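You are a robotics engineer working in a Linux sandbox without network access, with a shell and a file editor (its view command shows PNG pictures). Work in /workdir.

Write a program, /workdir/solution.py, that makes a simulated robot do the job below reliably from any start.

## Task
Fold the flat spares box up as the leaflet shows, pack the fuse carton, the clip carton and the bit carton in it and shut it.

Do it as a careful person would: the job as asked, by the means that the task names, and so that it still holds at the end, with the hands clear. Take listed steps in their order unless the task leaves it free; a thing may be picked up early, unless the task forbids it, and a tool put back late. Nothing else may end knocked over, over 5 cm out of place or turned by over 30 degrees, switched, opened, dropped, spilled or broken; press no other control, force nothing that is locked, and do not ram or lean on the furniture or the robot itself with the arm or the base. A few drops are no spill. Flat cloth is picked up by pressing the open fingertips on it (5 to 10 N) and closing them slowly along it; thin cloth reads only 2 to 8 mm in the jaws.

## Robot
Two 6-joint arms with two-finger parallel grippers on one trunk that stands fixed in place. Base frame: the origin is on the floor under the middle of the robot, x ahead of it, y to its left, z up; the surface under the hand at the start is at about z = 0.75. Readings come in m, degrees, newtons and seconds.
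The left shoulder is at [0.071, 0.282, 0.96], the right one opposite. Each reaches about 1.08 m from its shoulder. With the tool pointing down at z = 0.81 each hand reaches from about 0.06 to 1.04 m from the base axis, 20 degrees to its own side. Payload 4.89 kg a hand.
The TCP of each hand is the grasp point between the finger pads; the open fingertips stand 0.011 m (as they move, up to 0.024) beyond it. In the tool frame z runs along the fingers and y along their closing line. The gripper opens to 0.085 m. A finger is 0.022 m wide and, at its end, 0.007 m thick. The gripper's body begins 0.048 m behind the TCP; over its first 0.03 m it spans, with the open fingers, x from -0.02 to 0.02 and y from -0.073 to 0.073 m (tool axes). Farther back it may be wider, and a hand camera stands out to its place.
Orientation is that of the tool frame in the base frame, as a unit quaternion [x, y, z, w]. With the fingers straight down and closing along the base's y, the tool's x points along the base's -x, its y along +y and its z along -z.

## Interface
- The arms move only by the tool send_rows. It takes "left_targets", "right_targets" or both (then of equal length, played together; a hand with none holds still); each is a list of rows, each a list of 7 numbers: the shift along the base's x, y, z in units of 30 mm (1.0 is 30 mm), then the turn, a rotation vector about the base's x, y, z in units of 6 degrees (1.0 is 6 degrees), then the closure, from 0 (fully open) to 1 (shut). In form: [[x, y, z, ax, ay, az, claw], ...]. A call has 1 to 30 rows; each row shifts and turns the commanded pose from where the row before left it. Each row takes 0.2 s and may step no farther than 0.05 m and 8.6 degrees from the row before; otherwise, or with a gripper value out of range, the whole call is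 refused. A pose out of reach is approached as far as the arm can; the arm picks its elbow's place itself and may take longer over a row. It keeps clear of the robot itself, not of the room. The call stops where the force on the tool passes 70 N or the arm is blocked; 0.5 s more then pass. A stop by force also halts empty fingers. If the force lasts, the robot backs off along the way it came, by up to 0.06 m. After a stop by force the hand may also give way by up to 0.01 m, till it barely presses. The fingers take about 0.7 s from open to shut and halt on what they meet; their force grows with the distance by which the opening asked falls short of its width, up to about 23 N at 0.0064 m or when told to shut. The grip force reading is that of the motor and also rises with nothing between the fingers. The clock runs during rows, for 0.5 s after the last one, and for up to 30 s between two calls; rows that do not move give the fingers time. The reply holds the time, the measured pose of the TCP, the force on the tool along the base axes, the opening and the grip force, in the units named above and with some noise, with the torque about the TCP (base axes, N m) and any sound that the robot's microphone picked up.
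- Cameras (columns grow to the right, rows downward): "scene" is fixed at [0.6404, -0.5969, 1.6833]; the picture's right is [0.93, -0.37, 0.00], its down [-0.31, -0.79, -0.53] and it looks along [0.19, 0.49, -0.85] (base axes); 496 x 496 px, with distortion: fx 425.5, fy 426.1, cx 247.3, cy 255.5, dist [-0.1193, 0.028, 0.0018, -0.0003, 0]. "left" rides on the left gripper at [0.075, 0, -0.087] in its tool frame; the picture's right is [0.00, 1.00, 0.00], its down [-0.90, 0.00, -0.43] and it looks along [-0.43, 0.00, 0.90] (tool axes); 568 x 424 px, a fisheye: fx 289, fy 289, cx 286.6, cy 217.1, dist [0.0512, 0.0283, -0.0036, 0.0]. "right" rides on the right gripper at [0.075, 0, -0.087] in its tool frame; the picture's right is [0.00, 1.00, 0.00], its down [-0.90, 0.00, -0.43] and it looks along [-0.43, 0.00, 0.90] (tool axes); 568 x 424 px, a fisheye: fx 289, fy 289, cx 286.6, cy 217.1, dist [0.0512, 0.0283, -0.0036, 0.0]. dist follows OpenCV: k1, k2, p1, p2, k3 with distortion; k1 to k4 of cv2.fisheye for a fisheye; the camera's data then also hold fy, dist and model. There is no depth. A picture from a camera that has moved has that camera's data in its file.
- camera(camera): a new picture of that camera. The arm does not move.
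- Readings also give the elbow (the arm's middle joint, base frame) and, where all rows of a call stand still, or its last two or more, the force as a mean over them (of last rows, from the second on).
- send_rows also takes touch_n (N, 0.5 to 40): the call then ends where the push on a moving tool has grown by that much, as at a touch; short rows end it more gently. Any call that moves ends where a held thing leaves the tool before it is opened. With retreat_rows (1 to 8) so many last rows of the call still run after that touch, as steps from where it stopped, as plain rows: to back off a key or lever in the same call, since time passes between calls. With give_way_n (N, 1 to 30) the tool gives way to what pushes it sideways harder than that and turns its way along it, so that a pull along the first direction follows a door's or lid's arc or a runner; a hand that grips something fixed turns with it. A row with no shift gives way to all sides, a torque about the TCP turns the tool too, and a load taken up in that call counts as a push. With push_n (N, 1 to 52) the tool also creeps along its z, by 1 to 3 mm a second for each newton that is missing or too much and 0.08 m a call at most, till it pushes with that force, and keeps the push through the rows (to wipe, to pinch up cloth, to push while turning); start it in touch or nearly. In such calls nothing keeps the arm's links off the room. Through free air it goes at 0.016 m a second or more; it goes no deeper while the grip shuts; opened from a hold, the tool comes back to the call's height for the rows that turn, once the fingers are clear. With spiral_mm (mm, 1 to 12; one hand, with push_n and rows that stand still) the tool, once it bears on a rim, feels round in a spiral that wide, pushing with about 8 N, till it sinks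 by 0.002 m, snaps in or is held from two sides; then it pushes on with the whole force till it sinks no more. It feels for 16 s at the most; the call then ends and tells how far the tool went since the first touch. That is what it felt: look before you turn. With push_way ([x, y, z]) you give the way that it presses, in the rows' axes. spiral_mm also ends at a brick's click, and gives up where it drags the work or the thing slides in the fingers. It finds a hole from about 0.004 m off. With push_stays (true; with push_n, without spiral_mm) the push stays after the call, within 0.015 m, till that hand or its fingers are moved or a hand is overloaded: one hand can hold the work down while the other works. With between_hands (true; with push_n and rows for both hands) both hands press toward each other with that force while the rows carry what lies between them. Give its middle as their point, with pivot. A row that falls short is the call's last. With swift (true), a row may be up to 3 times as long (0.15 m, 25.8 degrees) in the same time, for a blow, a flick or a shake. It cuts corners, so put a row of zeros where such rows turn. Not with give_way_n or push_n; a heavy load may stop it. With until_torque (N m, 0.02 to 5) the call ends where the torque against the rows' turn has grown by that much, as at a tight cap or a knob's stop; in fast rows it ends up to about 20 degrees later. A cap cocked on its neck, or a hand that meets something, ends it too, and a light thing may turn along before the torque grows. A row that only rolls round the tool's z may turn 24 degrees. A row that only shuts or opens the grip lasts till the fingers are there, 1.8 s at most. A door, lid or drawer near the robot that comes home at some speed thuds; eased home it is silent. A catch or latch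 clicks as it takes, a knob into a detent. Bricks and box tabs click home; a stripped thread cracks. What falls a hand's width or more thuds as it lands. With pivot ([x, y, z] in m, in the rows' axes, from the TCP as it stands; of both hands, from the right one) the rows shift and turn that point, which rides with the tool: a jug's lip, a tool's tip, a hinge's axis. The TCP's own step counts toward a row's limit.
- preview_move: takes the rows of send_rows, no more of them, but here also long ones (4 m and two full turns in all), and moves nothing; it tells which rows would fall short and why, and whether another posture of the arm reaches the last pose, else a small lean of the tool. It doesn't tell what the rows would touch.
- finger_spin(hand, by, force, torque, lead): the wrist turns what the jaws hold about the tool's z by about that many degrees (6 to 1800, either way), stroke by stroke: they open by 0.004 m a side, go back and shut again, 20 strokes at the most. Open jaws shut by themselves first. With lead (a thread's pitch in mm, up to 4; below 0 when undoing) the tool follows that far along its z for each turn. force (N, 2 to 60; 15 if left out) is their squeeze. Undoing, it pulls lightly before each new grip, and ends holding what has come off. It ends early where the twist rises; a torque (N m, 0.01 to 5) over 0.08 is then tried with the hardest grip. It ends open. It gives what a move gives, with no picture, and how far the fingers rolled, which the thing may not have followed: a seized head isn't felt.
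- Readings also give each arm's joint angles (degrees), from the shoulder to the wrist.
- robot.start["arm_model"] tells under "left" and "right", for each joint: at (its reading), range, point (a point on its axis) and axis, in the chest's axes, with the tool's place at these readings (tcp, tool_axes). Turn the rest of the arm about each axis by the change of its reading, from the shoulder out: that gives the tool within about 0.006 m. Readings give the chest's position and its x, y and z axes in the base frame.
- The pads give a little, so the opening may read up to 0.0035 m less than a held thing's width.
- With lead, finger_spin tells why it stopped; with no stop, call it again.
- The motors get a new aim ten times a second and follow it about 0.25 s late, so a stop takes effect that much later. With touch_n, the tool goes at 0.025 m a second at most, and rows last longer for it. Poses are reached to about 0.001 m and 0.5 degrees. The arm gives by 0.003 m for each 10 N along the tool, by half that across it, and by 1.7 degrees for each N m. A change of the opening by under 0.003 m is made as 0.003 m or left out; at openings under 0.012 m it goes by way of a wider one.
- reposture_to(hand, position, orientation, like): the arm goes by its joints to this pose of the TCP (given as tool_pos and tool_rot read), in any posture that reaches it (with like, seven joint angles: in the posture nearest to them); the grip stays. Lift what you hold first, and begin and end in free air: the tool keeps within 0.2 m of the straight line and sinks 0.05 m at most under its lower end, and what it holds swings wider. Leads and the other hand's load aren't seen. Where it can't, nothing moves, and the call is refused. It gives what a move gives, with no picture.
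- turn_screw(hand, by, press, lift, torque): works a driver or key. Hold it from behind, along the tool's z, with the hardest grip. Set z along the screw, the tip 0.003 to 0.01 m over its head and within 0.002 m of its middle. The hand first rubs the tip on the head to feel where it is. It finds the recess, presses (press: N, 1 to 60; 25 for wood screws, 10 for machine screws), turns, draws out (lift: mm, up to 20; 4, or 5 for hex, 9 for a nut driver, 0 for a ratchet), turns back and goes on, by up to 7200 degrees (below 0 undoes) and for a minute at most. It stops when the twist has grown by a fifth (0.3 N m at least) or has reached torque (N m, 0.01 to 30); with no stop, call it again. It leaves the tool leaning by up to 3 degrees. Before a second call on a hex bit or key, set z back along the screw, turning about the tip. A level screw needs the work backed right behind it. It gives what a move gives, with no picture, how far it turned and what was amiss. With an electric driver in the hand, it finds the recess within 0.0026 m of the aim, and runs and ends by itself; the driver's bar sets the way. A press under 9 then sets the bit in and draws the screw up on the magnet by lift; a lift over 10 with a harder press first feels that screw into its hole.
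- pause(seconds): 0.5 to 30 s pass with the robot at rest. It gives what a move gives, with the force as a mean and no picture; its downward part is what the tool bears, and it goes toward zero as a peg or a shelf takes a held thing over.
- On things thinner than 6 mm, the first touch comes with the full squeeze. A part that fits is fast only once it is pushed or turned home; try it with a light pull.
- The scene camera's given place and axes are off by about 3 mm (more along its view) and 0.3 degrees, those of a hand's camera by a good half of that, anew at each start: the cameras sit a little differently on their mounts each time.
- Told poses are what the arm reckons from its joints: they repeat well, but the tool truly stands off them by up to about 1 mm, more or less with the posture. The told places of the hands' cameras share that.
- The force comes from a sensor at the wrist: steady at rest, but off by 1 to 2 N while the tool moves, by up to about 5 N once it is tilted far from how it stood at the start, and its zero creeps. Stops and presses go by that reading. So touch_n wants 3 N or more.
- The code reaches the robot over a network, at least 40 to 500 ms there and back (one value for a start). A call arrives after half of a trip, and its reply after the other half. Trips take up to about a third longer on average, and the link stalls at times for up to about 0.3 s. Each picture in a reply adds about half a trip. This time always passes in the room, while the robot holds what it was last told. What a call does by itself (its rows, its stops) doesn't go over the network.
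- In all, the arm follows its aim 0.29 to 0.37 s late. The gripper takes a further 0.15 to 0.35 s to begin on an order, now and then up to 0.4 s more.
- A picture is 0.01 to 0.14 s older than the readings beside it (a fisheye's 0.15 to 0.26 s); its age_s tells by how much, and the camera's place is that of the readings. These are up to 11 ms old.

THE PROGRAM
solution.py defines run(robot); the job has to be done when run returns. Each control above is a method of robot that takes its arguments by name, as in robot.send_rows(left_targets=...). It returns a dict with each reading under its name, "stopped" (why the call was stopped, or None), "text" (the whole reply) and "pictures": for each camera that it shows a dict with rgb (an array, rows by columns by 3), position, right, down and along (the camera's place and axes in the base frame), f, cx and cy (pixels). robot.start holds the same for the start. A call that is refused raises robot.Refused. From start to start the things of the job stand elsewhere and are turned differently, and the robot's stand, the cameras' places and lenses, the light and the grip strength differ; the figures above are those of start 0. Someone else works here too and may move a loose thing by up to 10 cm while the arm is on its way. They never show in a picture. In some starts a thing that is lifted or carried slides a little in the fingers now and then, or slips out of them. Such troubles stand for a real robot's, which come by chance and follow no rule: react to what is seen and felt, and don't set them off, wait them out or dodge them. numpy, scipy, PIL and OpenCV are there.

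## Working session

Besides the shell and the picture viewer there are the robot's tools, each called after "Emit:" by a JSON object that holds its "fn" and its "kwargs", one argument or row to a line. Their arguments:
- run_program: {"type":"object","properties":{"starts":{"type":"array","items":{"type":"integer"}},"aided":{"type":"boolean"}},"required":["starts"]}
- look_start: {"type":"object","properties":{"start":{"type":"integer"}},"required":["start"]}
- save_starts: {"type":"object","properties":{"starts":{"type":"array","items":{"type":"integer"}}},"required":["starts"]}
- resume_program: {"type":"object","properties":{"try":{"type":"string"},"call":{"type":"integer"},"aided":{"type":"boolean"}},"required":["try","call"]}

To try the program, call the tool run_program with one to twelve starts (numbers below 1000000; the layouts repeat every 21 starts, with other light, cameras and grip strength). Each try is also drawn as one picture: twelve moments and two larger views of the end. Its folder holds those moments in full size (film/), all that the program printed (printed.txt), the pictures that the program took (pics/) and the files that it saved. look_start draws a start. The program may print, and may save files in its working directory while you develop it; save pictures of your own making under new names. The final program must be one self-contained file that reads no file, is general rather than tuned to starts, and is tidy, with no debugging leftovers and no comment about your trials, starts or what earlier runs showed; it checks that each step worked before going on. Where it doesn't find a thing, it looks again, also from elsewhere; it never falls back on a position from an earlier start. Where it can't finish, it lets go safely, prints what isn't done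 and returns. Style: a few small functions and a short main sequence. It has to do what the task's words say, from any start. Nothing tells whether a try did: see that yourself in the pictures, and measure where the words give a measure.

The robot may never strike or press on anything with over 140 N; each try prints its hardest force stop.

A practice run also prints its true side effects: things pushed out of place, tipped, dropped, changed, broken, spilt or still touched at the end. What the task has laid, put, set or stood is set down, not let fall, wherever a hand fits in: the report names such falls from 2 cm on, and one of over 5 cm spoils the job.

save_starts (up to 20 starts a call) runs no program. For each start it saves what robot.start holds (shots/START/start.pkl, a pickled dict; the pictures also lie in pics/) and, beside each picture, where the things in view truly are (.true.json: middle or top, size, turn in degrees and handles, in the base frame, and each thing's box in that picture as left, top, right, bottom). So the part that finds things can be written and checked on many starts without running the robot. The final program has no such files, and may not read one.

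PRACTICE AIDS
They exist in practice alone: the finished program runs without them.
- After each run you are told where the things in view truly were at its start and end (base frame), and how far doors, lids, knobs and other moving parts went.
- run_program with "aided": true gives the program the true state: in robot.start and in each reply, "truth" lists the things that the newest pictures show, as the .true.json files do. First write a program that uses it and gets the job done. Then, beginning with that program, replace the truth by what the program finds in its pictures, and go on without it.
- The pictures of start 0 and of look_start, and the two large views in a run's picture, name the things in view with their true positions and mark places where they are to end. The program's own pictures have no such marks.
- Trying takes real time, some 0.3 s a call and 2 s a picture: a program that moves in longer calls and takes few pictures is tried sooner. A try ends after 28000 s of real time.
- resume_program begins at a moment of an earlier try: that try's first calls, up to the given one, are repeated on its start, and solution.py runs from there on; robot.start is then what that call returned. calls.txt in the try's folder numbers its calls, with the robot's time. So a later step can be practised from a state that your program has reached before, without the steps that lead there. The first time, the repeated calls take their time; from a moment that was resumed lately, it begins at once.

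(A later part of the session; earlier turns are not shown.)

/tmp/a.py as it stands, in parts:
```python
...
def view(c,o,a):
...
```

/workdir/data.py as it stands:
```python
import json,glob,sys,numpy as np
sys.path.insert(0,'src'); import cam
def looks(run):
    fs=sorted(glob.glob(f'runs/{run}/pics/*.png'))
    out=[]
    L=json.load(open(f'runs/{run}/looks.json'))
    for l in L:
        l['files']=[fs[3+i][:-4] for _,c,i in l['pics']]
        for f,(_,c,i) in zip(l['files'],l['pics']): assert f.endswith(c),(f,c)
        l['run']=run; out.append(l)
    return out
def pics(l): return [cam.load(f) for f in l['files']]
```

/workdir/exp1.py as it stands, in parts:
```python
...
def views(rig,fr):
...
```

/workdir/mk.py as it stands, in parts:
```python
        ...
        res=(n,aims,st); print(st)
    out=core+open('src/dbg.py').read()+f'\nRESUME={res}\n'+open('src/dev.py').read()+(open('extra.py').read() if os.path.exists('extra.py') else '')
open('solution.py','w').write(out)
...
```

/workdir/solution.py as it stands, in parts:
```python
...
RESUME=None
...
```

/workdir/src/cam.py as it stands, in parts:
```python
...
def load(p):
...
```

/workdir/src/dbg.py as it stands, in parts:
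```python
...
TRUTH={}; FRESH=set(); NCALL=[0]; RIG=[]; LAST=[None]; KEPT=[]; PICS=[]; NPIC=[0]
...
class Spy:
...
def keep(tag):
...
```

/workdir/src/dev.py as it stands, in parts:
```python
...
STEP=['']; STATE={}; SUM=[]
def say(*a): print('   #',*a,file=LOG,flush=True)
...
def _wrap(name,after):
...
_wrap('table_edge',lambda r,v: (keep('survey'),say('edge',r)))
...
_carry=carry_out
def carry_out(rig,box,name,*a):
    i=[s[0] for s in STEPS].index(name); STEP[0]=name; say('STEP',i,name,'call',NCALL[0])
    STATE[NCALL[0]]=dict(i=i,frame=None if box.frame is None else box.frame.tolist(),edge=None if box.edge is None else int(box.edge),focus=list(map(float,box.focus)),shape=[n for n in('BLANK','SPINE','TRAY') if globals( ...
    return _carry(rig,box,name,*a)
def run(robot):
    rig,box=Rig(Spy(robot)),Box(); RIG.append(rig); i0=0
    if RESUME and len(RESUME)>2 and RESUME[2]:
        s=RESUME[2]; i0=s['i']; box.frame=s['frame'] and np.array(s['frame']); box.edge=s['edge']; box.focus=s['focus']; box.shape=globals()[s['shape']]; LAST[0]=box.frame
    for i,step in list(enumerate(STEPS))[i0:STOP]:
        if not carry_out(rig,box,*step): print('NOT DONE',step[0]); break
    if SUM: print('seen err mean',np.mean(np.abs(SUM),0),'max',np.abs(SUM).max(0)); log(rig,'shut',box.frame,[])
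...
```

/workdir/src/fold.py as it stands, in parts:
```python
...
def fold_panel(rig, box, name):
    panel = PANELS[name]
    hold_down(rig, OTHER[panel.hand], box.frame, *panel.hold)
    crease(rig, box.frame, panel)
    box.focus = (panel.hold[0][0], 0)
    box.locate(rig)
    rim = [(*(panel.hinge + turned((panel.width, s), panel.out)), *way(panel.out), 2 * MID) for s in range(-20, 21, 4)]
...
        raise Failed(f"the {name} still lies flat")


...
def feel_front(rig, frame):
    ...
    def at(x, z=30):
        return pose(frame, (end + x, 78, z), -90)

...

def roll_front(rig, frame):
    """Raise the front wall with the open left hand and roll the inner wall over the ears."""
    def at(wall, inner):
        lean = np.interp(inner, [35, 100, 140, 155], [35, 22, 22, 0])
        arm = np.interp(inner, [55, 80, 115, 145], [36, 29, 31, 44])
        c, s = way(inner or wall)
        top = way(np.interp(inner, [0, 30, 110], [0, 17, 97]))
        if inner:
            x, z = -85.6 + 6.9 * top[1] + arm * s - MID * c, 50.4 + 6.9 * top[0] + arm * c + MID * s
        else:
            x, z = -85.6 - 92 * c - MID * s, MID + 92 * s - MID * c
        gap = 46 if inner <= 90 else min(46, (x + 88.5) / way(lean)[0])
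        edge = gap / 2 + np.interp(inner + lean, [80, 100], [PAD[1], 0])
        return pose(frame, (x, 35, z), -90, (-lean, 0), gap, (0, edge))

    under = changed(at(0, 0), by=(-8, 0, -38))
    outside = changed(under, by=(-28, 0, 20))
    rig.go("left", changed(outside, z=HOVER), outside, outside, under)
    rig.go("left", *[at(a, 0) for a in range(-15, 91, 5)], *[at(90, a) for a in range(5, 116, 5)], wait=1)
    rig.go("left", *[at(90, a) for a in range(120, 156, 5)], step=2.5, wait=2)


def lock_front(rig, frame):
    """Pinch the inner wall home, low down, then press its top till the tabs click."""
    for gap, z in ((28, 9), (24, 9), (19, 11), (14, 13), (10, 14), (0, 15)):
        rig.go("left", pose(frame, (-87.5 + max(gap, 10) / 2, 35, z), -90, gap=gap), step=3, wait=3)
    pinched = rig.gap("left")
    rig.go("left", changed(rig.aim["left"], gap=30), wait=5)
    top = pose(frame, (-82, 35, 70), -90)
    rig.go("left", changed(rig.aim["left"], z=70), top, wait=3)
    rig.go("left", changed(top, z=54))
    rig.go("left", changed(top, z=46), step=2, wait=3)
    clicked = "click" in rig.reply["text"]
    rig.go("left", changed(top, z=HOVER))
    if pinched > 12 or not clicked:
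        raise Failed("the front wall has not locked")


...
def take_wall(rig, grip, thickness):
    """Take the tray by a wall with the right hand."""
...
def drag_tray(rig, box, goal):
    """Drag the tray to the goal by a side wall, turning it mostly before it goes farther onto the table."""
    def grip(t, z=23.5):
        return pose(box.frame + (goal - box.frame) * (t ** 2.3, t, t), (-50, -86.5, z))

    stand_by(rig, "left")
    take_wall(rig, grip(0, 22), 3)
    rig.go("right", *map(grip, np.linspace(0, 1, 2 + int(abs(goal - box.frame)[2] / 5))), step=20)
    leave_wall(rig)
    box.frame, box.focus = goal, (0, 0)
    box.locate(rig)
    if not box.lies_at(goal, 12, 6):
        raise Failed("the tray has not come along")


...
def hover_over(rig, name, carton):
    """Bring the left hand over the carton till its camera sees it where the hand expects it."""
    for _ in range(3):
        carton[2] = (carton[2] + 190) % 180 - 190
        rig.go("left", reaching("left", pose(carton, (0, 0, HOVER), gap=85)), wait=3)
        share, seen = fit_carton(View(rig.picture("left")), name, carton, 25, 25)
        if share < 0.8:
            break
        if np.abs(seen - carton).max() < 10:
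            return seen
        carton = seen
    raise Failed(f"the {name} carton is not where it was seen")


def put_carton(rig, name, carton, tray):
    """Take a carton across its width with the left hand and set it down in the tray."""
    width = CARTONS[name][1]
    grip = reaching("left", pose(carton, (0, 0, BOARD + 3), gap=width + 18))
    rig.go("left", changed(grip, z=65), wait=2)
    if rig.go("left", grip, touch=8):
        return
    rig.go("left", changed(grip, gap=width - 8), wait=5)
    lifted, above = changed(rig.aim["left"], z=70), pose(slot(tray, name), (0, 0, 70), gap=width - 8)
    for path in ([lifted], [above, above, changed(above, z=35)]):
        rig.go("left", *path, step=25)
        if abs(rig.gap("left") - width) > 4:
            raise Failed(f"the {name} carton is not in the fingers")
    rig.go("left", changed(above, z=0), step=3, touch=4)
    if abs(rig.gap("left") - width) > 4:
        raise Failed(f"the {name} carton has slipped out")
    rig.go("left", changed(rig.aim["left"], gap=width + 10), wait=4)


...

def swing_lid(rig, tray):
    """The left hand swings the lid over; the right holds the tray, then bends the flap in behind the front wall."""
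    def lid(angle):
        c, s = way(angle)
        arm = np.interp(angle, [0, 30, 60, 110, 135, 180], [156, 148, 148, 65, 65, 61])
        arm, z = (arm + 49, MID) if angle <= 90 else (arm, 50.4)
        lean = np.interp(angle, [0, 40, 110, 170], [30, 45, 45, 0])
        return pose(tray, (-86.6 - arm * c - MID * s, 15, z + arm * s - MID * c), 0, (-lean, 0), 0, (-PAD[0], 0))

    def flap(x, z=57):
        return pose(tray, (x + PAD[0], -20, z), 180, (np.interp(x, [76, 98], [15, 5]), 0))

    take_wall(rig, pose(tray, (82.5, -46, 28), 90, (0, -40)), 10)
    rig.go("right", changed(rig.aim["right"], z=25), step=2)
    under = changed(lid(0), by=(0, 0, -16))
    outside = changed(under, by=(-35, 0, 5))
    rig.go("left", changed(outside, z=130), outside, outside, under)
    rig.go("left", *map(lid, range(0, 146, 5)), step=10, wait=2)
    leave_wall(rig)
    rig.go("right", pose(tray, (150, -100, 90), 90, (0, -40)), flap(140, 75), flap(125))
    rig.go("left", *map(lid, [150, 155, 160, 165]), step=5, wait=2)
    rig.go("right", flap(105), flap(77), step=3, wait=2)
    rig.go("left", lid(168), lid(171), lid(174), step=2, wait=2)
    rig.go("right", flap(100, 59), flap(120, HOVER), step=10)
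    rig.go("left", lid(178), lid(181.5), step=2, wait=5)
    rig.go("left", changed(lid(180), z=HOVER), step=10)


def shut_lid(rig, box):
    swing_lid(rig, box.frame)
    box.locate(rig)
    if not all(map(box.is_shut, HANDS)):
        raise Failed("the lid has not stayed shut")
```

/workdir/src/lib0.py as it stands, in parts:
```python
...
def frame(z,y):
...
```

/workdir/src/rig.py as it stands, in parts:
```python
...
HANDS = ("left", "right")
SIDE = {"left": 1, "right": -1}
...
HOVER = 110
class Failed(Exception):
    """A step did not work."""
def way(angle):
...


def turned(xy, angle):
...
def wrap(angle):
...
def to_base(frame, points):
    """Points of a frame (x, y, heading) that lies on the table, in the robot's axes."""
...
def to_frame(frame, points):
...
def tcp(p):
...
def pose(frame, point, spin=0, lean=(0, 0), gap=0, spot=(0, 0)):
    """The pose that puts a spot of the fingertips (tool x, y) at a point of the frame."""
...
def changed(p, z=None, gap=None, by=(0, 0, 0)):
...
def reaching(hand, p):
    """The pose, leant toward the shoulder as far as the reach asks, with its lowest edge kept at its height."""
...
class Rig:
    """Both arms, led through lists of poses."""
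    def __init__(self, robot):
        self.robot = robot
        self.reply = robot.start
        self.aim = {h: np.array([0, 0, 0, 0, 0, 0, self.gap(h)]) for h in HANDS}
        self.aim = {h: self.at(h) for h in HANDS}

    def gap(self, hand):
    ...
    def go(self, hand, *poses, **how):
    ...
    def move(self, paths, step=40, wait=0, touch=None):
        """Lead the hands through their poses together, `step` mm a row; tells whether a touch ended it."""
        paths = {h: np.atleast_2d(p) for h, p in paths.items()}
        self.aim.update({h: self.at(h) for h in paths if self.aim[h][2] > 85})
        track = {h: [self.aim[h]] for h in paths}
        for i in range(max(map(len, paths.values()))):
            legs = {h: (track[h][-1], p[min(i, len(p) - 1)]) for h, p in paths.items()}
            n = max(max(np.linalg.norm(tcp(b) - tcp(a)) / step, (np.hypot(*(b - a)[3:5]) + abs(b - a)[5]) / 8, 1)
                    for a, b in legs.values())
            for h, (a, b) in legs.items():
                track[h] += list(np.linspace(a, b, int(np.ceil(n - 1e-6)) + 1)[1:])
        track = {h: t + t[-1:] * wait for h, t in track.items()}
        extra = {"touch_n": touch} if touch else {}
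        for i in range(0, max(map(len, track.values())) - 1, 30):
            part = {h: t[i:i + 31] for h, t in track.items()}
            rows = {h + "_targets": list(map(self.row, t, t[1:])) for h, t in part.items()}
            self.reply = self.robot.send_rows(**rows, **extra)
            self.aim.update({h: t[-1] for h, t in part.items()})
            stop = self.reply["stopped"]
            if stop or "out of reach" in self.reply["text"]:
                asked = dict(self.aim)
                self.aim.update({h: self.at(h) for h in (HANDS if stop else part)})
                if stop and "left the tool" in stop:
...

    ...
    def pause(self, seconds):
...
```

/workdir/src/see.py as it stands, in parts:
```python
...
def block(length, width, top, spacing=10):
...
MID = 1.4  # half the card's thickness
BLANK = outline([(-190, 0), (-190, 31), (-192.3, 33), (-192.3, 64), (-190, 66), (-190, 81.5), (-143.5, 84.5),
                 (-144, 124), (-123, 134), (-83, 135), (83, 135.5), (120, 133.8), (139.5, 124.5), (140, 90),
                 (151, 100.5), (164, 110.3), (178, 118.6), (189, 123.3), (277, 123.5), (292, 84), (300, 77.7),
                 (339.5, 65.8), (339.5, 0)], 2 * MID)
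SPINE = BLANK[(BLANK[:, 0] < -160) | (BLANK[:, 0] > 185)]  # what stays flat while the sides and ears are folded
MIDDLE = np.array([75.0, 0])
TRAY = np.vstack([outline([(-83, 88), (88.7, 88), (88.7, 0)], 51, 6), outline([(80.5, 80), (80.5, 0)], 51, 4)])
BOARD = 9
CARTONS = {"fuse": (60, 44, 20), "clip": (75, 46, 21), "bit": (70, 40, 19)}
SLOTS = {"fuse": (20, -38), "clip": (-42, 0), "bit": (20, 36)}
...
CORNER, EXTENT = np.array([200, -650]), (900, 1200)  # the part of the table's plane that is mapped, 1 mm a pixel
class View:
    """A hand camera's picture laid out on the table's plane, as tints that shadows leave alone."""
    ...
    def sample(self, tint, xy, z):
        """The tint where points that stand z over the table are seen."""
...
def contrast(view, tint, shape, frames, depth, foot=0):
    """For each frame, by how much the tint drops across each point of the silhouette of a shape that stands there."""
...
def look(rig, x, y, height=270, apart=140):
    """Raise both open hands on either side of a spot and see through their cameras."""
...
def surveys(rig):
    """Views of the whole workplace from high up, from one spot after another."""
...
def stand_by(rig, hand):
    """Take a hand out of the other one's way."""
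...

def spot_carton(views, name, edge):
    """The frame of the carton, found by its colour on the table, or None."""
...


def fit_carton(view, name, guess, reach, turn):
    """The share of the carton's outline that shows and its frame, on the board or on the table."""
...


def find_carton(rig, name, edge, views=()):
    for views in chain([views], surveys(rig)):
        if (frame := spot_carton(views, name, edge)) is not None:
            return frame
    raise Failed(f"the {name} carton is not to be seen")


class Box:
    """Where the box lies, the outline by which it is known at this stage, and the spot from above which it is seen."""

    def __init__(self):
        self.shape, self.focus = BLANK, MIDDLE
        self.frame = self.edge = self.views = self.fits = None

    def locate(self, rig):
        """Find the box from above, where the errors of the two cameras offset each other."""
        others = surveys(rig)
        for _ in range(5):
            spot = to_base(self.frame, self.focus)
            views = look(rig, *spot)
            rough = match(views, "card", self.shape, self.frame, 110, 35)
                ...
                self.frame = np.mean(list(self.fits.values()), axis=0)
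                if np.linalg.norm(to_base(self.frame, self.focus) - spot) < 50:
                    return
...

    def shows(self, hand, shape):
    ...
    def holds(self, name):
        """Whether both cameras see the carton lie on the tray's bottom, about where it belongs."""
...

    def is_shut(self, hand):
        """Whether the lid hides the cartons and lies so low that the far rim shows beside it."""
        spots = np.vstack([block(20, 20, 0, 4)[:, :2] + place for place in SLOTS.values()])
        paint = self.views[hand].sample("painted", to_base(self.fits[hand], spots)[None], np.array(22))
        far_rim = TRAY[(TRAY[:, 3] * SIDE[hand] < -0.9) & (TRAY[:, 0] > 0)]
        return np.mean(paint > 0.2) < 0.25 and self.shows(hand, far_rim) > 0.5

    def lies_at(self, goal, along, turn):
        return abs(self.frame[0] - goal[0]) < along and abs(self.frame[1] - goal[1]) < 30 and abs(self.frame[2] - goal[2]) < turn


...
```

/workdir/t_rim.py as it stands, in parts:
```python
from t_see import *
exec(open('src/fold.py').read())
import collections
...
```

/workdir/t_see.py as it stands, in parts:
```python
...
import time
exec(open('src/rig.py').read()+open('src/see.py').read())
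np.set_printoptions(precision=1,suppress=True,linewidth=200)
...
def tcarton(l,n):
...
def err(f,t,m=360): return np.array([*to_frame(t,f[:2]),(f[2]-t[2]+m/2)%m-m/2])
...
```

```bash
cd /workdir; python3 - <<'E'
def sub(f,pairs):
    s=open(f).read()
    for a,b in pairs:
        assert s.count(a)==1,(f,a,s.count(a))
        s=s.replace(a,b)
    open(f,'w').write(s)
sub('src/rig.py',[
('''        self.reply = robot.start
''','''        self.reply = robot.start
        self.clicks = 0
'''),
('''            self.aim.update({h: t[-1] for h, t in part.items()})
''','''            self.aim.update({h: t[-1] for h, t in part.items()})
            self.clicks += self.reply["text"].count("click")
'''),
])
sub('src/see.py',[
('''MIDDLE = np.array([75.0, 0])
''','''LID = BLANK[BLANK[:, 0] > 185]
MIDDLE = np.array([75.0, 0])
'''),
('''    """Where the box lies, the outline by which it is known at this stage, and the spot from above which it is seen."""
''','''    """Where the box lies, and the outline by which it is known at this stage."""
'''),
('''        self.shape, self.focus = BLANK, MIDDLE
''','''        self.shape = BLANK
'''),
('''        others = surveys(rig)
        for _ in range(5):
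            spot = to_base(self.frame, self.focus)
''','''        others, middle = surveys(rig), (self.shape[:, :2].min(0) + self.shape[:, :2].max(0)) / 2
        for _ in range(5):
            spot = to_base(self.frame, middle)
'''),
('to_base(self.frame, self.focus) - spot','to_base(self.frame, middle) - spot'),
('''    def is_shut(self, hand):
        """Whether the lid hides the cartons and lies so low that the far rim shows beside it."""
        spots = np.vstack([block(20, 20, 0, 4)[:, :2] + place for place in SLOTS.values()])
        paint = self.views[hand].sample("painted", to_base(self.fits[hand], spots)[None], np.array(22))
        far_rim = TRAY[(TRAY[:, 3] * SIDE[hand] < -0.9) & (TRAY[:, 0] > 0)]
        return np.mean(paint > 0.2) < 0.25 and self.shows(hand, far_rim) > 0.5
''','''    def is_shut(self):
        """Whether the lid hides the cartons and lies so low that the far rims show beside it."""
        spots = np.vstack([block(20, 20, 0, 4)[:, :2] + place for place in SLOTS.values()])[None]
        paint = [self.views[h].sample("painted", to_base(self.fits[h], spots), np.array(22)) > 0.2 for h in HANDS]
        rims = [self.shows(h, TRAY[(TRAY[:, 3] * SIDE[h] < -0.9) & (TRAY[:, 0] > 0)]) for h in HANDS]
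        return np.mean(paint) < 0.25 and np.mean(rims) > 0.5
'''),
('''        return abs(self.frame[0] - goal[0]) < along and abs(self.frame[1] - goal[1]) < 30 and abs(self.frame[2] - goal[2]) < turn
''','''        return np.all(np.abs(self.frame - goal) < (along, 30, turn))
'''),
])
sub('src/fold.py',[
('''    box.focus = (panel.hold[0][0], 0)
    box.locate(rig)
    rim = [(*(panel.hinge + turned((panel.width, s), panel.out)), *way(panel.out), 2 * MID) for s in range(-20, 21, 4)]
    if box.shows(panel.hand, np.array(rim)) > 0.7:
''','''    view = look(rig, *to_base(box.frame, (panel.hinge[0], 0)))[HANDS.index(panel.hand)]
    box.locate(rig)
    rim = [(*(panel.hinge + turned((panel.width, s), panel.out)), *way(panel.out), 0) for s in range(-20, 21, 4)]
    if np.median(contrast(view, "card", np.array(rim), box.frame[None], 7)) > 0.17:
'''),
('(end + x, 78, z)','(end + x, 85, z)'),
('''    pinched = rig.gap("left")
''',''),
('''    clicked = "click" in rig.reply["text"]
''',''),
('''    if pinched > 12 or not clicked:
        raise Failed("the front wall has not locked")
''',''),
('''    roll_front(rig, frame)
    lock_front(rig, frame)
    box.frame, box.shape, box.focus = box.frame + [0, 0, 180], TRAY, (0, 0)
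    box.locate(rig)
''','''    box.shape = LID
    for _ in range(2):
        roll_front(rig, frame)
        lock_front(rig, frame)
        if rig.clicks >= 2:
            box.frame, box.shape = box.frame + [0, 0, 180], TRAY
            return box.locate(rig)
    raise Failed("the front wall's tabs have not clicked home")
'''),
('''    stand_by(rig, "left")
    take_wall(rig, grip(0, 22), 3)
''','''    box.frame[2] = wrap(box.frame[2] - 90) + 90
    stand_by(rig, "left")
    take_wall(rig, grip(0, 22), 3)
'''),
('box.frame, box.focus = goal, (0, 0)','box.frame = goal'),
('(carton[2] + 190) % 180 - 190','(carton[2] + 160) % 180 - 160'),
('if not all(map(box.is_shut, HANDS)):','if not box.is_shut():'),
])
s=open('src/fold.py').read()
a=s.index('def put_carton'); b=s.index('def swing_lid')
s=s[:a]+'''def check_grip(rig, name):
    if abs(rig.gap("left") - CARTONS[name][1]) > 4:
        raise Failed(f"the {name} carton is not in the fingers")


def take_carton(rig, name, carton, height):
    """Take a carton across its width with the left hand, as low as the fingers get, and lift it."""
    width = CARTONS[name][1]
    grip = reaching("left", pose(carton, (0, 0, height), gap=width + 18))
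    rig.go("left", changed(grip, z=HOVER), changed(grip, z=80), wait=2)
    if rig.go("left", grip, touch=6):
        grip[2] = rig.at("left")[2] + 4
    rig.go("left", grip, changed(grip, gap=width - 8), wait=5)
    check_grip(rig, name)
    rig.go("left", changed(rig.aim["left"], z=grip[2] + 58))
    check_grip(rig, name)


def put_carton(rig, name, tray, place):
    """Carry the carton squarely over the tray's side and set it down at a place in the tray's frame."""
    def at(y):
        return changed(pose(tray, (place[0], y, 0), -90), z=rig.aim["left"][2], gap=rig.aim["left"][6])

    above = at(place[1])
    rig.go("left", at(min(to_frame(tray, rig.aim["left"][:2])[1], 150)), above, above)
    check_grip(rig, name)
    rig.go("left", changed(above, by=(0, 0, -25)))
    rig.go("left", changed(above, z=0), step=4, touch=4)
    check_grip(rig, name)
    rig.go("left", changed(rig.aim["left"], gap=rig.gap("left") + 10), wait=4)


def pack(rig, box, name):
    carton = find_carton(rig, name, box.edge)
    stand_by(rig, "right")
    take_carton(rig, name, hover_over(rig, name, carton), BOARD + 3)
    put_carton(rig, name, box.frame, SLOTS[name])
    box.locate(rig)
    if not box.holds(name):
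        raise Failed(f"the {name} carton does not lie in the tray")


'''+s[b:]
open('src/fold.py','w').write(s)
sub('src/dev.py',[
("focus=list(map(float,box.focus)),",""),(" box.focus=s['focus'];",""),("('BLANK','SPINE','TRAY')","('BLANK','SPINE','TRAY','LID')"),
("_wrap('shown',lambda r,v,t,s,*a: len(s) in (11,15) and say('shown',len(s),'%.2f'%r))","_wrap('shown',lambda r,v,t,s,*a: len(s)==15 and say('shown',len(s),'%.2f'%r))\n_wrap('contrast',lambda r,v,t,s,*a: len(s)==11 and say('rim','%.2f'%np.median(r)))"),
])
E
grep -o "click[^\"]*" runs/043_start4/long.txt | head; python3 - <<'E'
import json,glob
for d in sorted(glob.glob('/workdir/runs/043_*')):
    L=json.load(open(d+'/looks.json')); print(d[-2:],[round(1000*x) for x in L[0]['truth']['box']['centre'][:2]],end=' ')
print(); print({k:v['i'] for k,v in json.load(open('/workdir/runs/043_start4/state.json')).items()})
E
cat > extra.py <<'E'

def cstate(name,tray):
    t=TRUTH[name+' carton']; c=np.array(t['centre'])*1000
    return f"{name} at {to_frame(tray,c[:2])} z{c[2]-750:.0f} yaw{(t['yaw']-tray[2])%180-90:.0f} tilt{t.get('tilt',0):.0f}"
def drop(rig,name,tray,Y,step=40):
    place=SLOTS[name]
    def at(y,gap=None): return changed(pose(tray,(place[0],y,0),-90),z=rig.aim['left'][2],gap=gap or rig.aim['left'][6])
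    w=CARTONS[name][1]
    rig.go('left',at(Y+2*step))
    ps=[rig.aim['left'],at(Y+step),at(Y,w+8),at(Y-step,w+8),at(Y-2*step,w+8)]
    for a in ps[2:]: a[:3]+=tcp(changed(a,gap=ps[0][6]))-tcp(a)
    rig.reply=rig.robot.send_rows(left_targets=list(map(rig.row,ps,ps[1:]))); rig.aim['left']=ps[-1]; rig.aim['left']=rig.at('left')
E
cp extra.py extra_drop.py; cat >> extra.py <<'E'
def run(robot):
    rig,box=Rig(Spy(robot)),Box(); RIG.append(rig); s=RESUME[2]; box.frame=np.array(s['frame']); box.edge=s['edge']; box.shape=TRAY; LAST[0]=box.frame
    for name,Y in (('fuse',125),('clip',95),('bit',140)):
        STEP[0]='drop '+name
        carton=find_carton(rig,name,box.edge); stand_by(rig,'right'); take_carton(rig,name,hover_over(rig,name,carton),12)
        drop(rig,name,box.frame,Y); box.locate(rig); print(Y,cstate(name,box.frame))
    next(surveys(rig)); keep('sv')
E
```

```text
click, click
10 [675, -280] 13 [696, -68] 16 [679, -65] 17 [671, -169] 21 [644, -203] 24 [793, -38] 26 [839, -285] 27 [760, -192] 30 [776, -40] 35 [727, -243] 36 [837, -130] t4 [735, -228] 
{'0': 0, '16': 1, '25': 2, '34': 3, '53': 4, '72': 5, '98': 6, '109': 7, '118': 8, '127': 9, '136': 10, '146': 11, '162': 12, '178': 13, '194': 14}
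```

```bash
cd /workdir; ./mk.py 043_start4 146
```

```text
{'i': 11, 'frame': [680.8861281829986, -74.31336097030504, -9.940999999999999], 'edge': 558, 'focus': [0.0, 0.0], 'shape': 'TRAY'}
```

Emit:
{"fn": "resume_program", "kwargs": {
  "try": "043_start4",
  "call": 146,
  "aided": true
}}

```text
start 4: the program ran to its end; ended at 476 s after 48 calls; force stops 0; side effects: spares fuses was dropped, not set down; spares clips was dropped, not set down; fuse carton was let fall 7 cm into its place; clip carton was let fall 7 cm into its place; bit carton was let fall 4 cm into its place; picture: runs/044_start4/film.png
truly, at the start (base frame, m): flat spares box middle [0.735, -0.228, 0.751], turned -8.0 degrees; fuse carton middle [0.833, 0.216, 0.769], turned 77.0 degrees; flat spares box inside top [0.735, -0.226, 0.753], turned -8.0 degrees; clip carton middle [0.752, 0.228, 0.769], turned 81.0 degrees; bit carton middle [0.671, 0.241, 0.768], turned 85.0 degrees; flat spares box left side middle [0.625, -0.213, 0.751], turned to 0.0 degrees (shut 90.0, open 0.0); flat spares box left back ear middle [0.64, -0.103, 0.751], turned to 0.0 degrees (shut 90.0, open 0.0); flat spares box left front ear middle [0.61, -0.325, 0.751], turned to -0.0 degrees (shut 90.0, open 0.0); flat spares box back wall middle [0.75, -0.118, 0.751], turned to -0.0 degrees (shut 90.0, open 0.0); flat spares box front wall middle [0.72, -0.338, 0.751], turned to -0.0 degrees (shut 90.0, open 0.0); flat spares box wall top middle [0.716, -0.366, 0.751], turned to -0.0 degrees (shut 90.0, open 0.0); flat spares box right side middle [0.845, -0.243, 0.751], turned to 0.0 degrees (shut 90.0, open 0.0); flat spares box inner wall middle [0.712, -0.393, 0.751],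 turned to -0.0 degrees (shut 90.0, open 0.0); flat spares box right back ear middle [0.86, -0.133, 0.751], turned to 0.0 degrees (shut 90.0, open 0.0); flat spares box right front ear middle [0.83, -0.355, 0.751], turned to -0.0 degrees (shut 90.0, open 0.0); spares board middle [0.752, 0.228, 0.754], turned 81.0 degrees
truly, at the end (base frame, m): flat spares box middle [0.68, -0.076, 0.752], turned 80.0 degrees; fuse carton middle [0.726, 0.066, 0.76], turned 82.0 degrees; flat spares box inside top [0.679, -0.075, 0.753], turned 80.0 degrees; clip carton middle [0.662, 0.056, 0.76], turned 80.0 degrees; bit carton middle [0.728, 0.072, 0.779], turned 80.0 degrees; flat spares box wall top middle [0.763, -0.09, 0.801], turned to 81.6 degrees (shut 90.0, open 0.0); flat spares box left side middle [0.665, -0.161, 0.776], turned to 90.1 degrees (shut 90.0, open 0.0); flat spares box inner wall middle [0.759, -0.09, 0.777], turned to 97.5 degrees (shut 90.0, open 0.0); flat spares box front wall middle [0.766, -0.091, 0.776], turned to 89.5 degrees (shut 90.0, open 0.0); spares board middle [0.752, 0.228, 0.754], turned 81.0 degrees; flat spares box left back ear middle [0.587, -0.119, 0.776], turned to 87.3 degrees (shut 90.0, open 0.0); flat spares box right side middle [0.696, 0.01, 0.776], turned to 89.9 degrees (shut 90.0, open 0.0)
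truly, parts that move: flat spares box left side turns from 90 (shut) to 0 (open) degrees: 0 at the start, 0 to 158.1 on the way, 90.1 at the end; flat spares box left back ear turns from 90 (shut) to 0 (open) degrees: 0 at the start, -69.6 to 154.7 on the way, 87.3 at the end; flat spares box left front ear turns from 90 (shut) to 0 (open) degrees: -0 at the start, -69.7 to 149.9 on the way, 89.6 at the end; flat spares box back wall turns from 90 (shut) to 0 (open) degrees: -0 at the start, -0.4 to 0.2 on the way, -0.3 at the end; flat spares box front wall turns from 90 (shut) to 0 (open) degrees: -0 at the start, -1.3 to 90.5 on the way, 89.5 at the end; flat spares box wall top turns from 90 (shut) to 0 (open) degrees: -0 at the start, -0.1 to 97.6 on the way, 81.6 at the end; flat spares box right side turns from 90 (shut) to 0 (open) degrees: 0 at the start, 0 to 157.8 on the way, 89.9 at the end; flat spares box inner wall turns from 90 (shut) to 0 (open) degrees: -0 at the start, -0 to 109.6 on the way, 97.5 at the end
125 fuse at [ 19.9 146.4] z10 yaw2 tilt0
95 clip at [-41.4 125.9] z10 yaw0 tilt0
140 bit at [ 20.9 153.1] z29 yaw-0 tilt0
```

```bash
cd /workdir; sed -i "s/(('fuse',125),('clip',95),('bit',140))/(('fuse',35),('clip',70),('bit',85))/" extra.py; ./mk.py 043_start4 146
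```

```text
{'i': 11, 'frame': [680.8861281829986, -74.31336097030504, -9.940999999999999], 'edge': 558, 'focus': [0.0, 0.0], 'shape': 'TRAY'}
```

Emit:
{"fn": "resume_program", "kwargs": {
  "try": "043_start4",
  "call": 146,
  "aided": true
}}

```text
start 4: the program ran to its end; ended at 477 s after 48 calls; force stops 0; side effects: spares clips was dropped, not set down; fuse carton was let fall 3 cm into its place; bit carton was let fall 4 cm into its place; picture: runs/045_start4/film.png
truly, at the start (base frame, m): flat spares box middle [0.735, -0.228, 0.751], turned -8.0 degrees; fuse carton middle [0.833, 0.216, 0.769], turned 77.0 degrees; flat spares box inside top [0.735, -0.226, 0.753], turned -8.0 degrees; clip carton middle [0.752, 0.228, 0.769], turned 81.0 degrees; bit carton middle [0.671, 0.241, 0.768], turned 85.0 degrees; flat spares box left side middle [0.625, -0.213, 0.751], turned to 0.0 degrees (shut 90.0, open 0.0); flat spares box left back ear middle [0.64, -0.103, 0.751], turned to 0.0 degrees (shut 90.0, open 0.0); flat spares box left front ear middle [0.61, -0.325, 0.751], turned to -0.0 degrees (shut 90.0, open 0.0); flat spares box back wall middle [0.75, -0.118, 0.751], turned to -0.0 degrees (shut 90.0, open 0.0); flat spares box front wall middle [0.72, -0.338, 0.751], turned to -0.0 degrees (shut 90.0, open 0.0); flat spares box wall top middle [0.716, -0.366, 0.751], turned to -0.0 degrees (shut 90.0, open 0.0); flat spares box right side middle [0.845, -0.243, 0.751], turned to 0.0 degrees (shut 90.0, open 0.0); flat spares box inner wall middle [0.712, -0.393, 0.751], turned to -0.0 degrees (shut 90.0, open 0.0); flat spares box right back ear middle [0.86, -0.133, 0.751], turned to 0.0 degrees (shut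 90.0, open 0.0); flat spares box right front ear middle [0.83, -0.355, 0.751], turned to -0.0 degrees (shut 90.0, open 0.0); spares board middle [0.752, 0.228, 0.754], turned 81.0 degrees
truly, at the end (base frame, m): flat spares box middle [0.681, -0.075, 0.751], turned 80.0 degrees; fuse carton middle [0.713, -0.027, 0.763], turned 79.0 degrees; flat spares box inside top [0.679, -0.075, 0.753], turned 80.0 degrees; clip carton middle [0.641, -0.062, 0.763], turned -100.0 degrees; bit carton middle [0.709, 0.034, 0.784], turned 73.0 degrees; flat spares box wall top middle [0.763, -0.09, 0.801], turned to 81.6 degrees (shut 90.0, open 0.0); flat spares box left side middle [0.666, -0.16, 0.776], turned to 90.1 degrees (shut 90.0, open 0.0); flat spares box inner wall middle [0.759, -0.089, 0.777], turned to 97.5 degrees (shut 90.0, open 0.0); flat spares box front wall middle [0.766, -0.09, 0.776], turned to 89.5 degrees (shut 90.0, open 0.0); spares board middle [0.752, 0.228, 0.754], turned 81.0 degrees; flat spares box left back ear middle [0.587, -0.118, 0.776], turned to 87.3 degrees (shut 90.0, open 0.0); flat spares box right side middle [0.696, 0.01, 0.776], turned to 90.0 degrees (shut 90.0, open 0.0)
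truly, parts that move: flat spares box left side turns from 90 (shut) to 0 (open) degrees: 0 at the start, 0 to 90.1 on the way, 90.1 at the end; flat spares box left back ear turns from 90 (shut) to 0 (open) degrees: 0 at the start, 0 to 87.3 on the way, 87.3 at the end; flat spares box left front ear turns from 90 (shut) to 0 (open) degrees: -0 at the start, -0 to -0 on the way, -0 at the end; flat spares box back wall turns from 90 (shut) to 0 (open) degrees: -0 at the start, -0.3 to 0.2 on the way, 0.2 at the end; flat spares box front wall turns from 90 (shut) to 0 (open) degrees: -0 at the start, -0 to 89.5 on the way, 89.5 at the end; flat spares box wall top turns from 90 (shut) to 0 (open) degrees: -0 at the start, -0 to 81.6 on the way, 81.6 at the end; flat spares box right side turns from 90 (shut) to 0 (open) degrees: 0 at the start, 0 to 90 on the way, 90 at the end; flat spares box inner wall turns from 90 (shut) to 0 (open) degrees: -0 at the start, -0 to 97.5 on the way, 97.5 at the end
35 fuse at [22.  54.3] z33 yaw13 tilt53
70 clip at [-41.8   5.9] z13 yaw-0 tilt180
85 bit at [  8.7 112.4] z34 yaw-7 tilt55
```

```bash
cd /workdir; python3 -c "
from data import *
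from PIL import Image
fs=sorted(glob.glob('runs/045_start4/pics/*.png')); print([f[-13:] for f in fs[-6:]])
ims=[np.array(Image.open(f).convert('RGB'))[60:330,100:470] for f in fs[-4:]]
Image.fromarray(np.vstack([np.hstack(ims[:2]),np.hstack(ims[2:])])).resize((1110,810)).save('v/a.png')
"; grep -n "~\|seen" runs/045_start4/long.txt | cut -c1-120
```

```text
['217_right.png', '/220_left.png', '/229_left.png', '230_right.png', '/232_left.png', '233_right.png']
8:   ~156 fuse carton [0.833, 0.216, 0.769]77 -> [0.833, 0.216, 0.827]77
10:   ~157 fuse carton [0.833, 0.216, 0.827]77 -> [0.721, 0.038, 0.827]80
12:   ~158 fuse carton [0.721, 0.038, 0.827]80 -> [0.712, -0.025, 0.783]93
15:161 seen    box(-0,-0,1,h180,t0) L=90 R=90 lb=87 rb=90 F=90 T=82 I=98 lw=96 rw=96
24:   ~171 clip carton [0.751, 0.229, 0.77]81 -> [0.751, 0.229, 0.828]81
26:   ~172 clip carton [0.751, 0.229, 0.828]81 -> [0.666, 0.083, 0.828]80
28:   ~173 clip carton [0.666, 0.083, 0.828]80 -> [0.641, -0.062, 0.763]-100
31:176 seen    box(-0,0,0,h180,t0) L=90 R=90 lb=87 rb=90 F=90 T=82 I=98 lw=96 rw=96
40:   ~186 bit carton [0.671, 0.241, 0.769]85 -> [0.67, 0.241, 0.827]85
42:   ~187 bit carton [0.67, 0.241, 0.827]85 -> [0.73, 0.087, 0.827]80
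44:   ~188 fuse carton [0.712, -0.025, 0.783]93 -> [0.713, -0.027, 0.763]79
45:   ~188 bit carton [0.73, 0.087, 0.827]80 -> [0.709, 0.034, 0.784]73
48:191 seen    box(0,0,0,h180,t0) L=90 R=90 lb=87 rb=90 F=90 T=82 I=98 lw=96 rw=96
```

View /workdir/v/a.png

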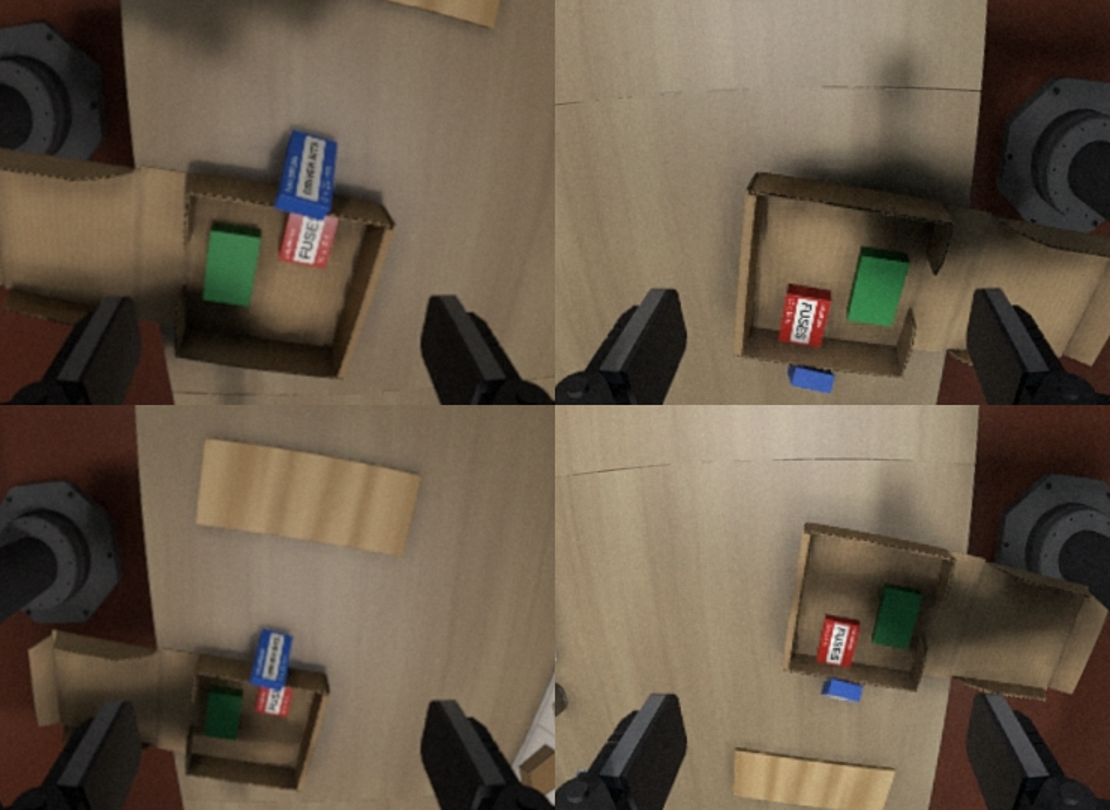

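```bash
cd /workdir; cat > t_lean.py <<'E'
from t_see import *
L=looks(sys.argv[1])
for l in L:
    if l['tag'].startswith(('drop','sv')):
        V=[View(p) for p in pics(l)][-2:]
        for n in CARTONS:
            t=l['truth'][n+' carton']
            if t['tilt']>5 or t['centre'][1]<.1:
                o=f"{l['tag']} {n} tilt {t['tilt']:.0f}:"
                for v in V:
                    c=spot_carton([v],n,558); q,f=fit_carton(v,n,tcarton(l,n),25,90)
                    o+=f" {None if c is None else err(c,tcarton(l,n),180)} q{q:.2f}{err(f,tcarton(l,n),180)}"
                print(o)
E
python3 t_lean.py 045_start4
```

```text
Traceback (most recent call last):
  File "/workdir/t_lean.py", line 2, in <module>
    L=looks(sys.argv[1])
  File "/workdir/data.py", line 9, in looks
    for f,(_,c,i) in zip(l['files'],l['pics']): assert f.endswith(c),(f,c)
                                                       ~~~~~~~~~~^^^
AssertionError: ('runs/045_start4/pics/197_left', 'right')
```

```bash
cd /workdir; ls runs/045_start4/pics/*.png | sed 's/.*\///' | tr '\n' ' '; sed -i 's/    out=\[\]/    out=[]; n0=len(fs)-1-max(i for l in json.load(open(f"runs\/{run}\/looks.json")) for _,c,i in l["pics"]) if fs[0].split("\/")[-1][:3]!="000" or "resumed" in run else 3/; s/fs\[3+i\]/fs[n0+i]/' data.py; python3 t_lean.py 045_start4
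```

```text
182_right.png 184_left.png 185_right.png 188_left.png 197_left.png 198_right.png 200_left.png 201_right.png 204_left.png 213_left.png 214_right.png 216_left.png 217_right.png 220_left.png 229_left.png 230_right.png 232_left.png 233_right.png drop fuse fuse tilt 53: None q0.60[-21.3   1.4  -5.5] None q0.65[17.5 -5.7  0.2]
drop clip fuse tilt 53: None q0.65[-21.3   1.6  -6.4] None q0.70[17.6 -5.4 -0.2]
drop clip clip tilt 180: [ 1.2 -1.1 -0.2] q1.00[ 1.3 -1.  -0.2] [1.5 5.4 0.7] q1.00[1.6 5.5 0.5]
drop bit fuse tilt 0: [-0.9  1.5  1.7] q0.82[-0.9  1.3  1.4] [-1.  -5.2 -0.7] q1.00[-1.  -5.2 -0.7]
drop bit clip tilt 180: [ 0.9 -1.1 -0.2] q1.00[ 0.9 -1.1 -0.5] [1.1 5.1 0. ] q1.00[1.1 5.1 0. ]
drop bit bit tilt 55: [-7.4 -1.4  4.9] q0.89[-7.5 -1.3  5. ] None q0.73[-0.9 -9.5 18.1]
sv fuse tilt 0: None q0.80[-0.6  2.4  5.5] [ 0.  -6.1 -0.2] q1.00[ 0.1 -6.  -0.2]
sv clip tilt 180: [-0.8 -0.9  2.9] q1.00[-2.9 -0.9  2.6] [0.6 5.6 0.5] q1.00[0.5 5.5 0.7]
sv bit tilt 55: [-10.8  -1.7   4.4] q0.89[-10.7  -1.7   4.3] None q0.70[-21.5   4.7  -3.1]
```

```bash
cd /workdir; cat > sub.py <<'E'
def sub(f,pairs):
    s=open(f).read()
    for a,b in pairs:
        assert s.count(a)==1,(f,a,s.count(a))
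        s=s.replace(a,b)
    open(f,'w').write(s)
E
python3 - <<'E'
from sub import sub
s=open('src/see.py').read()
a=s.index('def spot_carton'); b=s.index('def fit_carton')
s=s[:a]+'''def spot_carton(view, name, edge):
    """Like fit_carton, where the view shows most of the carton's colour on the table."""
    red, warm = view.red, view.warm
    colour = {"fuse": (red > 0.15) & (warm > -0.15), "clip": red < np.minimum(0.3 * warm, -0.15),
              "bit": (warm < -0.65) & (red > 0.3 * warm)}[name]
    colour[:edge + 15 - CORNER[0]] = colour[:, :-300 - CORNER[1]] = colour[:, 490 - CORNER[1]:] = False
    density = cv2.GaussianBlur(np.float32(colour), (0, 0), 22)
    spot = np.unravel_index(np.argmax(density), EXTENT) + CORNER
    spot = spot + (view.eye[:2] - spot) * 20 / view.eye[2]
    return fit_carton(view, name, np.array([*spot, -100]), 25, 90) if density.max() > 0.1 else (0, None)


'''+s[b:]
a=s.index('def find_carton'); b=s.index('class Box')
s=s[:a]+'''def find_carton(rig, name, edge, views=()):
    """The carton's frame: the first clear sight of it, else the best one, as of a carton that leans on something."""
    share, frame = 0, None
    for views in chain([views], surveys(rig)):
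        share, frame = max([(share, frame), *(spot_carton(v, name, edge) for v in views)], key=lambda fit: fit[0])
        if share > 0.8:
            break
    if share < 0.5:
        raise Failed(f"the {name} carton is not to be seen")
    return frame


'''+s[b:]
open('src/see.py','w').write(s)
sub('src/fold.py',[('        if share < 0.8:\n','        if share < 0.5:\n')])
E
cp extra_drop.py extra.py; cat >> extra.py <<'E'
DROPS={'fuse':[35],'clip':[88],'bit':[45]}
_put=put_carton
def put_carton(rig,name,tray,place):
    if DROPS[name]:
        Y=DROPS[name].pop(0); drop(rig,name,tray,Y); rig.go('left',changed(rig.aim['left'],z=HOVER)); print('drop',Y,cstate(name,tray)); raise Failed('test drop')
    print('  held',cstate(name,tray),'hand',to_frame(tray,rig.at('left')[:3])); _put(rig,name,tray,place); rig.pause(.5); print('  put',cstate(name,tray))
_wrap('hover_over',lambda r,rig,n,c: print('  hover',to_frame(LAST[0],r[:2]),'%.0f'%((r[2]-LAST[0][2])%180-90)))
_wrap('fit_carton',lambda r,v,n,g,reach,turn: turn==25 and print('  q%.2f'%r[0],end=''))
STOP=14
E
./mk.py 043_start4 146
```

```text
{'i': 11, 'frame': [680.8861281829986, -74.31336097030504, -9.940999999999999], 'edge': 558, 'focus': [0.0, 0.0], 'shape': 'TRAY'}
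```

Emit:
{"fn": "resume_program", "kwargs": {
  "try": "043_start4",
  "call": 146,
  "aided": true
}}

```text
start 4: the program ran to its end; ended at 606 s after 120 calls; force stops 0; side effects: spares bits was dropped, not set down; bit carton was let fall 6 cm into its place; picture: runs/046_start4/film.png
truly, at the start (base frame, m): flat spares box middle [0.735, -0.228, 0.751], turned -8.0 degrees; fuse carton middle [0.833, 0.216, 0.769], turned 77.0 degrees; flat spares box inside top [0.735, -0.226, 0.753], turned -8.0 degrees; clip carton middle [0.752, 0.228, 0.769], turned 81.0 degrees; bit carton middle [0.671, 0.241, 0.768], turned 85.0 degrees; flat spares box left side middle [0.625, -0.213, 0.751], turned to 0.0 degrees (shut 90.0, open 0.0); flat spares box left back ear middle [0.64, -0.103, 0.751], turned to 0.0 degrees (shut 90.0, open 0.0); flat spares box left front ear middle [0.61, -0.325, 0.751], turned to -0.0 degrees (shut 90.0, open 0.0); flat spares box back wall middle [0.75, -0.118, 0.751], turned to -0.0 degrees (shut 90.0, open 0.0); flat spares box front wall middle [0.72, -0.338, 0.751], turned to -0.0 degrees (shut 90.0, open 0.0); flat spares box wall top middle [0.716, -0.366, 0.751], turned to -0.0 degrees (shut 90.0, open 0.0); flat spares box right side middle [0.845, -0.243, 0.751], turned to 0.0 degrees (shut 90.0, open 0.0); flat spares box inner wall middle [0.712, -0.393, 0.751], turned to -0.0 degrees (shut 90.0, open 0.0); flat spares box right back ear middle [0.86, -0.133, 0.751], turned to 0.0 degrees (shut 90.0, open 0.0); flat spares box right front ear middle [0.83, -0.355, 0.751], turned to -0.0 degrees (shut 90.0, open 0.0); spares board middle [0.752, 0.228, 0.754], turned 81.0 degrees
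truly, at the end (base frame, m): flat spares box middle [0.681, -0.075, 0.751], turned 80.0 degrees; fuse carton middle [0.694, -0.117, 0.763], turned 79.0 degrees; flat spares box inside top [0.679, -0.075, 0.753], turned 80.0 degrees; clip carton middle [0.64, -0.068, 0.763], turned -100.0 degrees; bit carton middle [0.7, -0.03, 0.762], turned 81.0 degrees; flat spares box right side middle [0.696, 0.01, 0.776], turned to 90.0 degrees (shut 90.0, open 0.0); flat spares box wall top middle [0.763, -0.09, 0.801], turned to 81.6 degrees (shut 90.0, open 0.0); flat spares box inner wall middle [0.759, -0.089, 0.777], turned to 97.5 degrees (shut 90.0, open 0.0); flat spares box front wall middle [0.766, -0.09, 0.776], turned to 89.5 degrees (shut 90.0, open 0.0); flat spares box right back ear middle [0.609, -0.002, 0.776], turned to 89.9 degrees (shut 90.0, open 0.0); flat spares box left side middle [0.665, -0.16, 0.776], turned to 90.1 degrees (shut 90.0, open 0.0); flat spares box left back ear middle [0.587, -0.118, 0.776], turned to 87.3 degrees (shut 90.0, open 0.0); flat spares box back wall middle [0.571, -0.056, 0.752], turned to 0.2 degrees (shut 90.0, open 0.0); flat spares box right lid wing middle [0.477, 0.042, 0.768], turned to 95.9 degrees (shut 90.0, open 0.0); flat spares box lid middle [0.467, -0.037, 0.75], turned to -1.6 degrees (shut 90.0, open 0.0); flat spares box left lid wing middle [0.449, -0.115, 0.768], turned to 95.8 degrees (shut 90.0, open 0.0)
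truly, parts that move: flat spares box left side turns from 90 (shut) to 0 (open) degrees: 0 at the start, 0 to 90.1 on the way, 90.1 at the end; flat spares box left back ear turns from 90 (shut) to 0 (open) degrees: 0 at the start, 0 to 87.3 on the way, 87.3 at the end; flat spares box left front ear turns from 90 (shut) to 0 (open) degrees: -0 at the start, -0 to -0 on the way, -0 at the end; flat spares box back wall turns from 90 (shut) to 0 (open) degrees: -0 at the start, -0.3 to 0.2 on the way, 0.2 at the end; flat spares box front wall turns from 90 (shut) to 0 (open) degrees: -0 at the start, -0 to 89.5 on the way, 89.5 at the end; flat spares box wall top turns from 90 (shut) to 0 (open) degrees: -0 at the start, -0 to 81.6 on the way, 81.6 at the end; flat spares box right side turns from 90 (shut) to 0 (open) degrees: 0 at the start, 0 to 90 on the way, 90 at the end; flat spares box inner wall turns from 90 (shut) to 0 (open) degrees: -0 at the start, -0 to 97.5 on the way, 97.5 at the end
  q1.00  hover [ 99.1 309.1] -3
drop 35 fuse at [24.6 51.3] z13 yaw-0 tilt0
Trying to pack the fuse carton: test drop.
  q0.78  hover [23.8 52.5] 1
  held fuse at [23.4 51.6] z71 yaw-0 tilt0 hand [23.2 52.3 69.7]
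  put fuse at [ 20.  -39.4] z13 yaw-1 tilt0
  q1.00  hover [ 17.3 308.9] 1
drop 88 clip at [-40.7 164.6] z10 yaw-0 tilt180
Trying to pack the clip carton: test drop.
  q1.00  hover [-41.6 164.6] -0
  held clip at [-41.5 163.3] z68 yaw-0 tilt180 hand [-41.5 164.9  69.8]
  put clip at [-41.4  -1.1] z13 yaw-0 tilt180
  q1.00  hover [-64.3 306.5] 5
drop 45 bit at [11.2 47. ] z12 yaw1 tilt0
Trying to pack the bit carton: test drop.
  q0.82  hover [10.7 47.6] 1
Trying to pack the bit carton: the bit carton is not in the fingers.
  q0.82  hover [10.6 47.2] 1
Trying to pack the bit carton: the bit carton is not in the fingers.
  q0.82  hover [10.6 47.5] 1
Trying to pack the bit carton: the bit carton is not in the fingers.
NOT DONE pack the bit carton
seen err mean [0.2 0.3 0.1] max [0.4 1.  0.2]
266 shut    box(0,0,0,h180,t0) L=90 R=90 lb=87 rb=90 F=90 T=82 I=98 lid=-2 lw=96 rw=96
```

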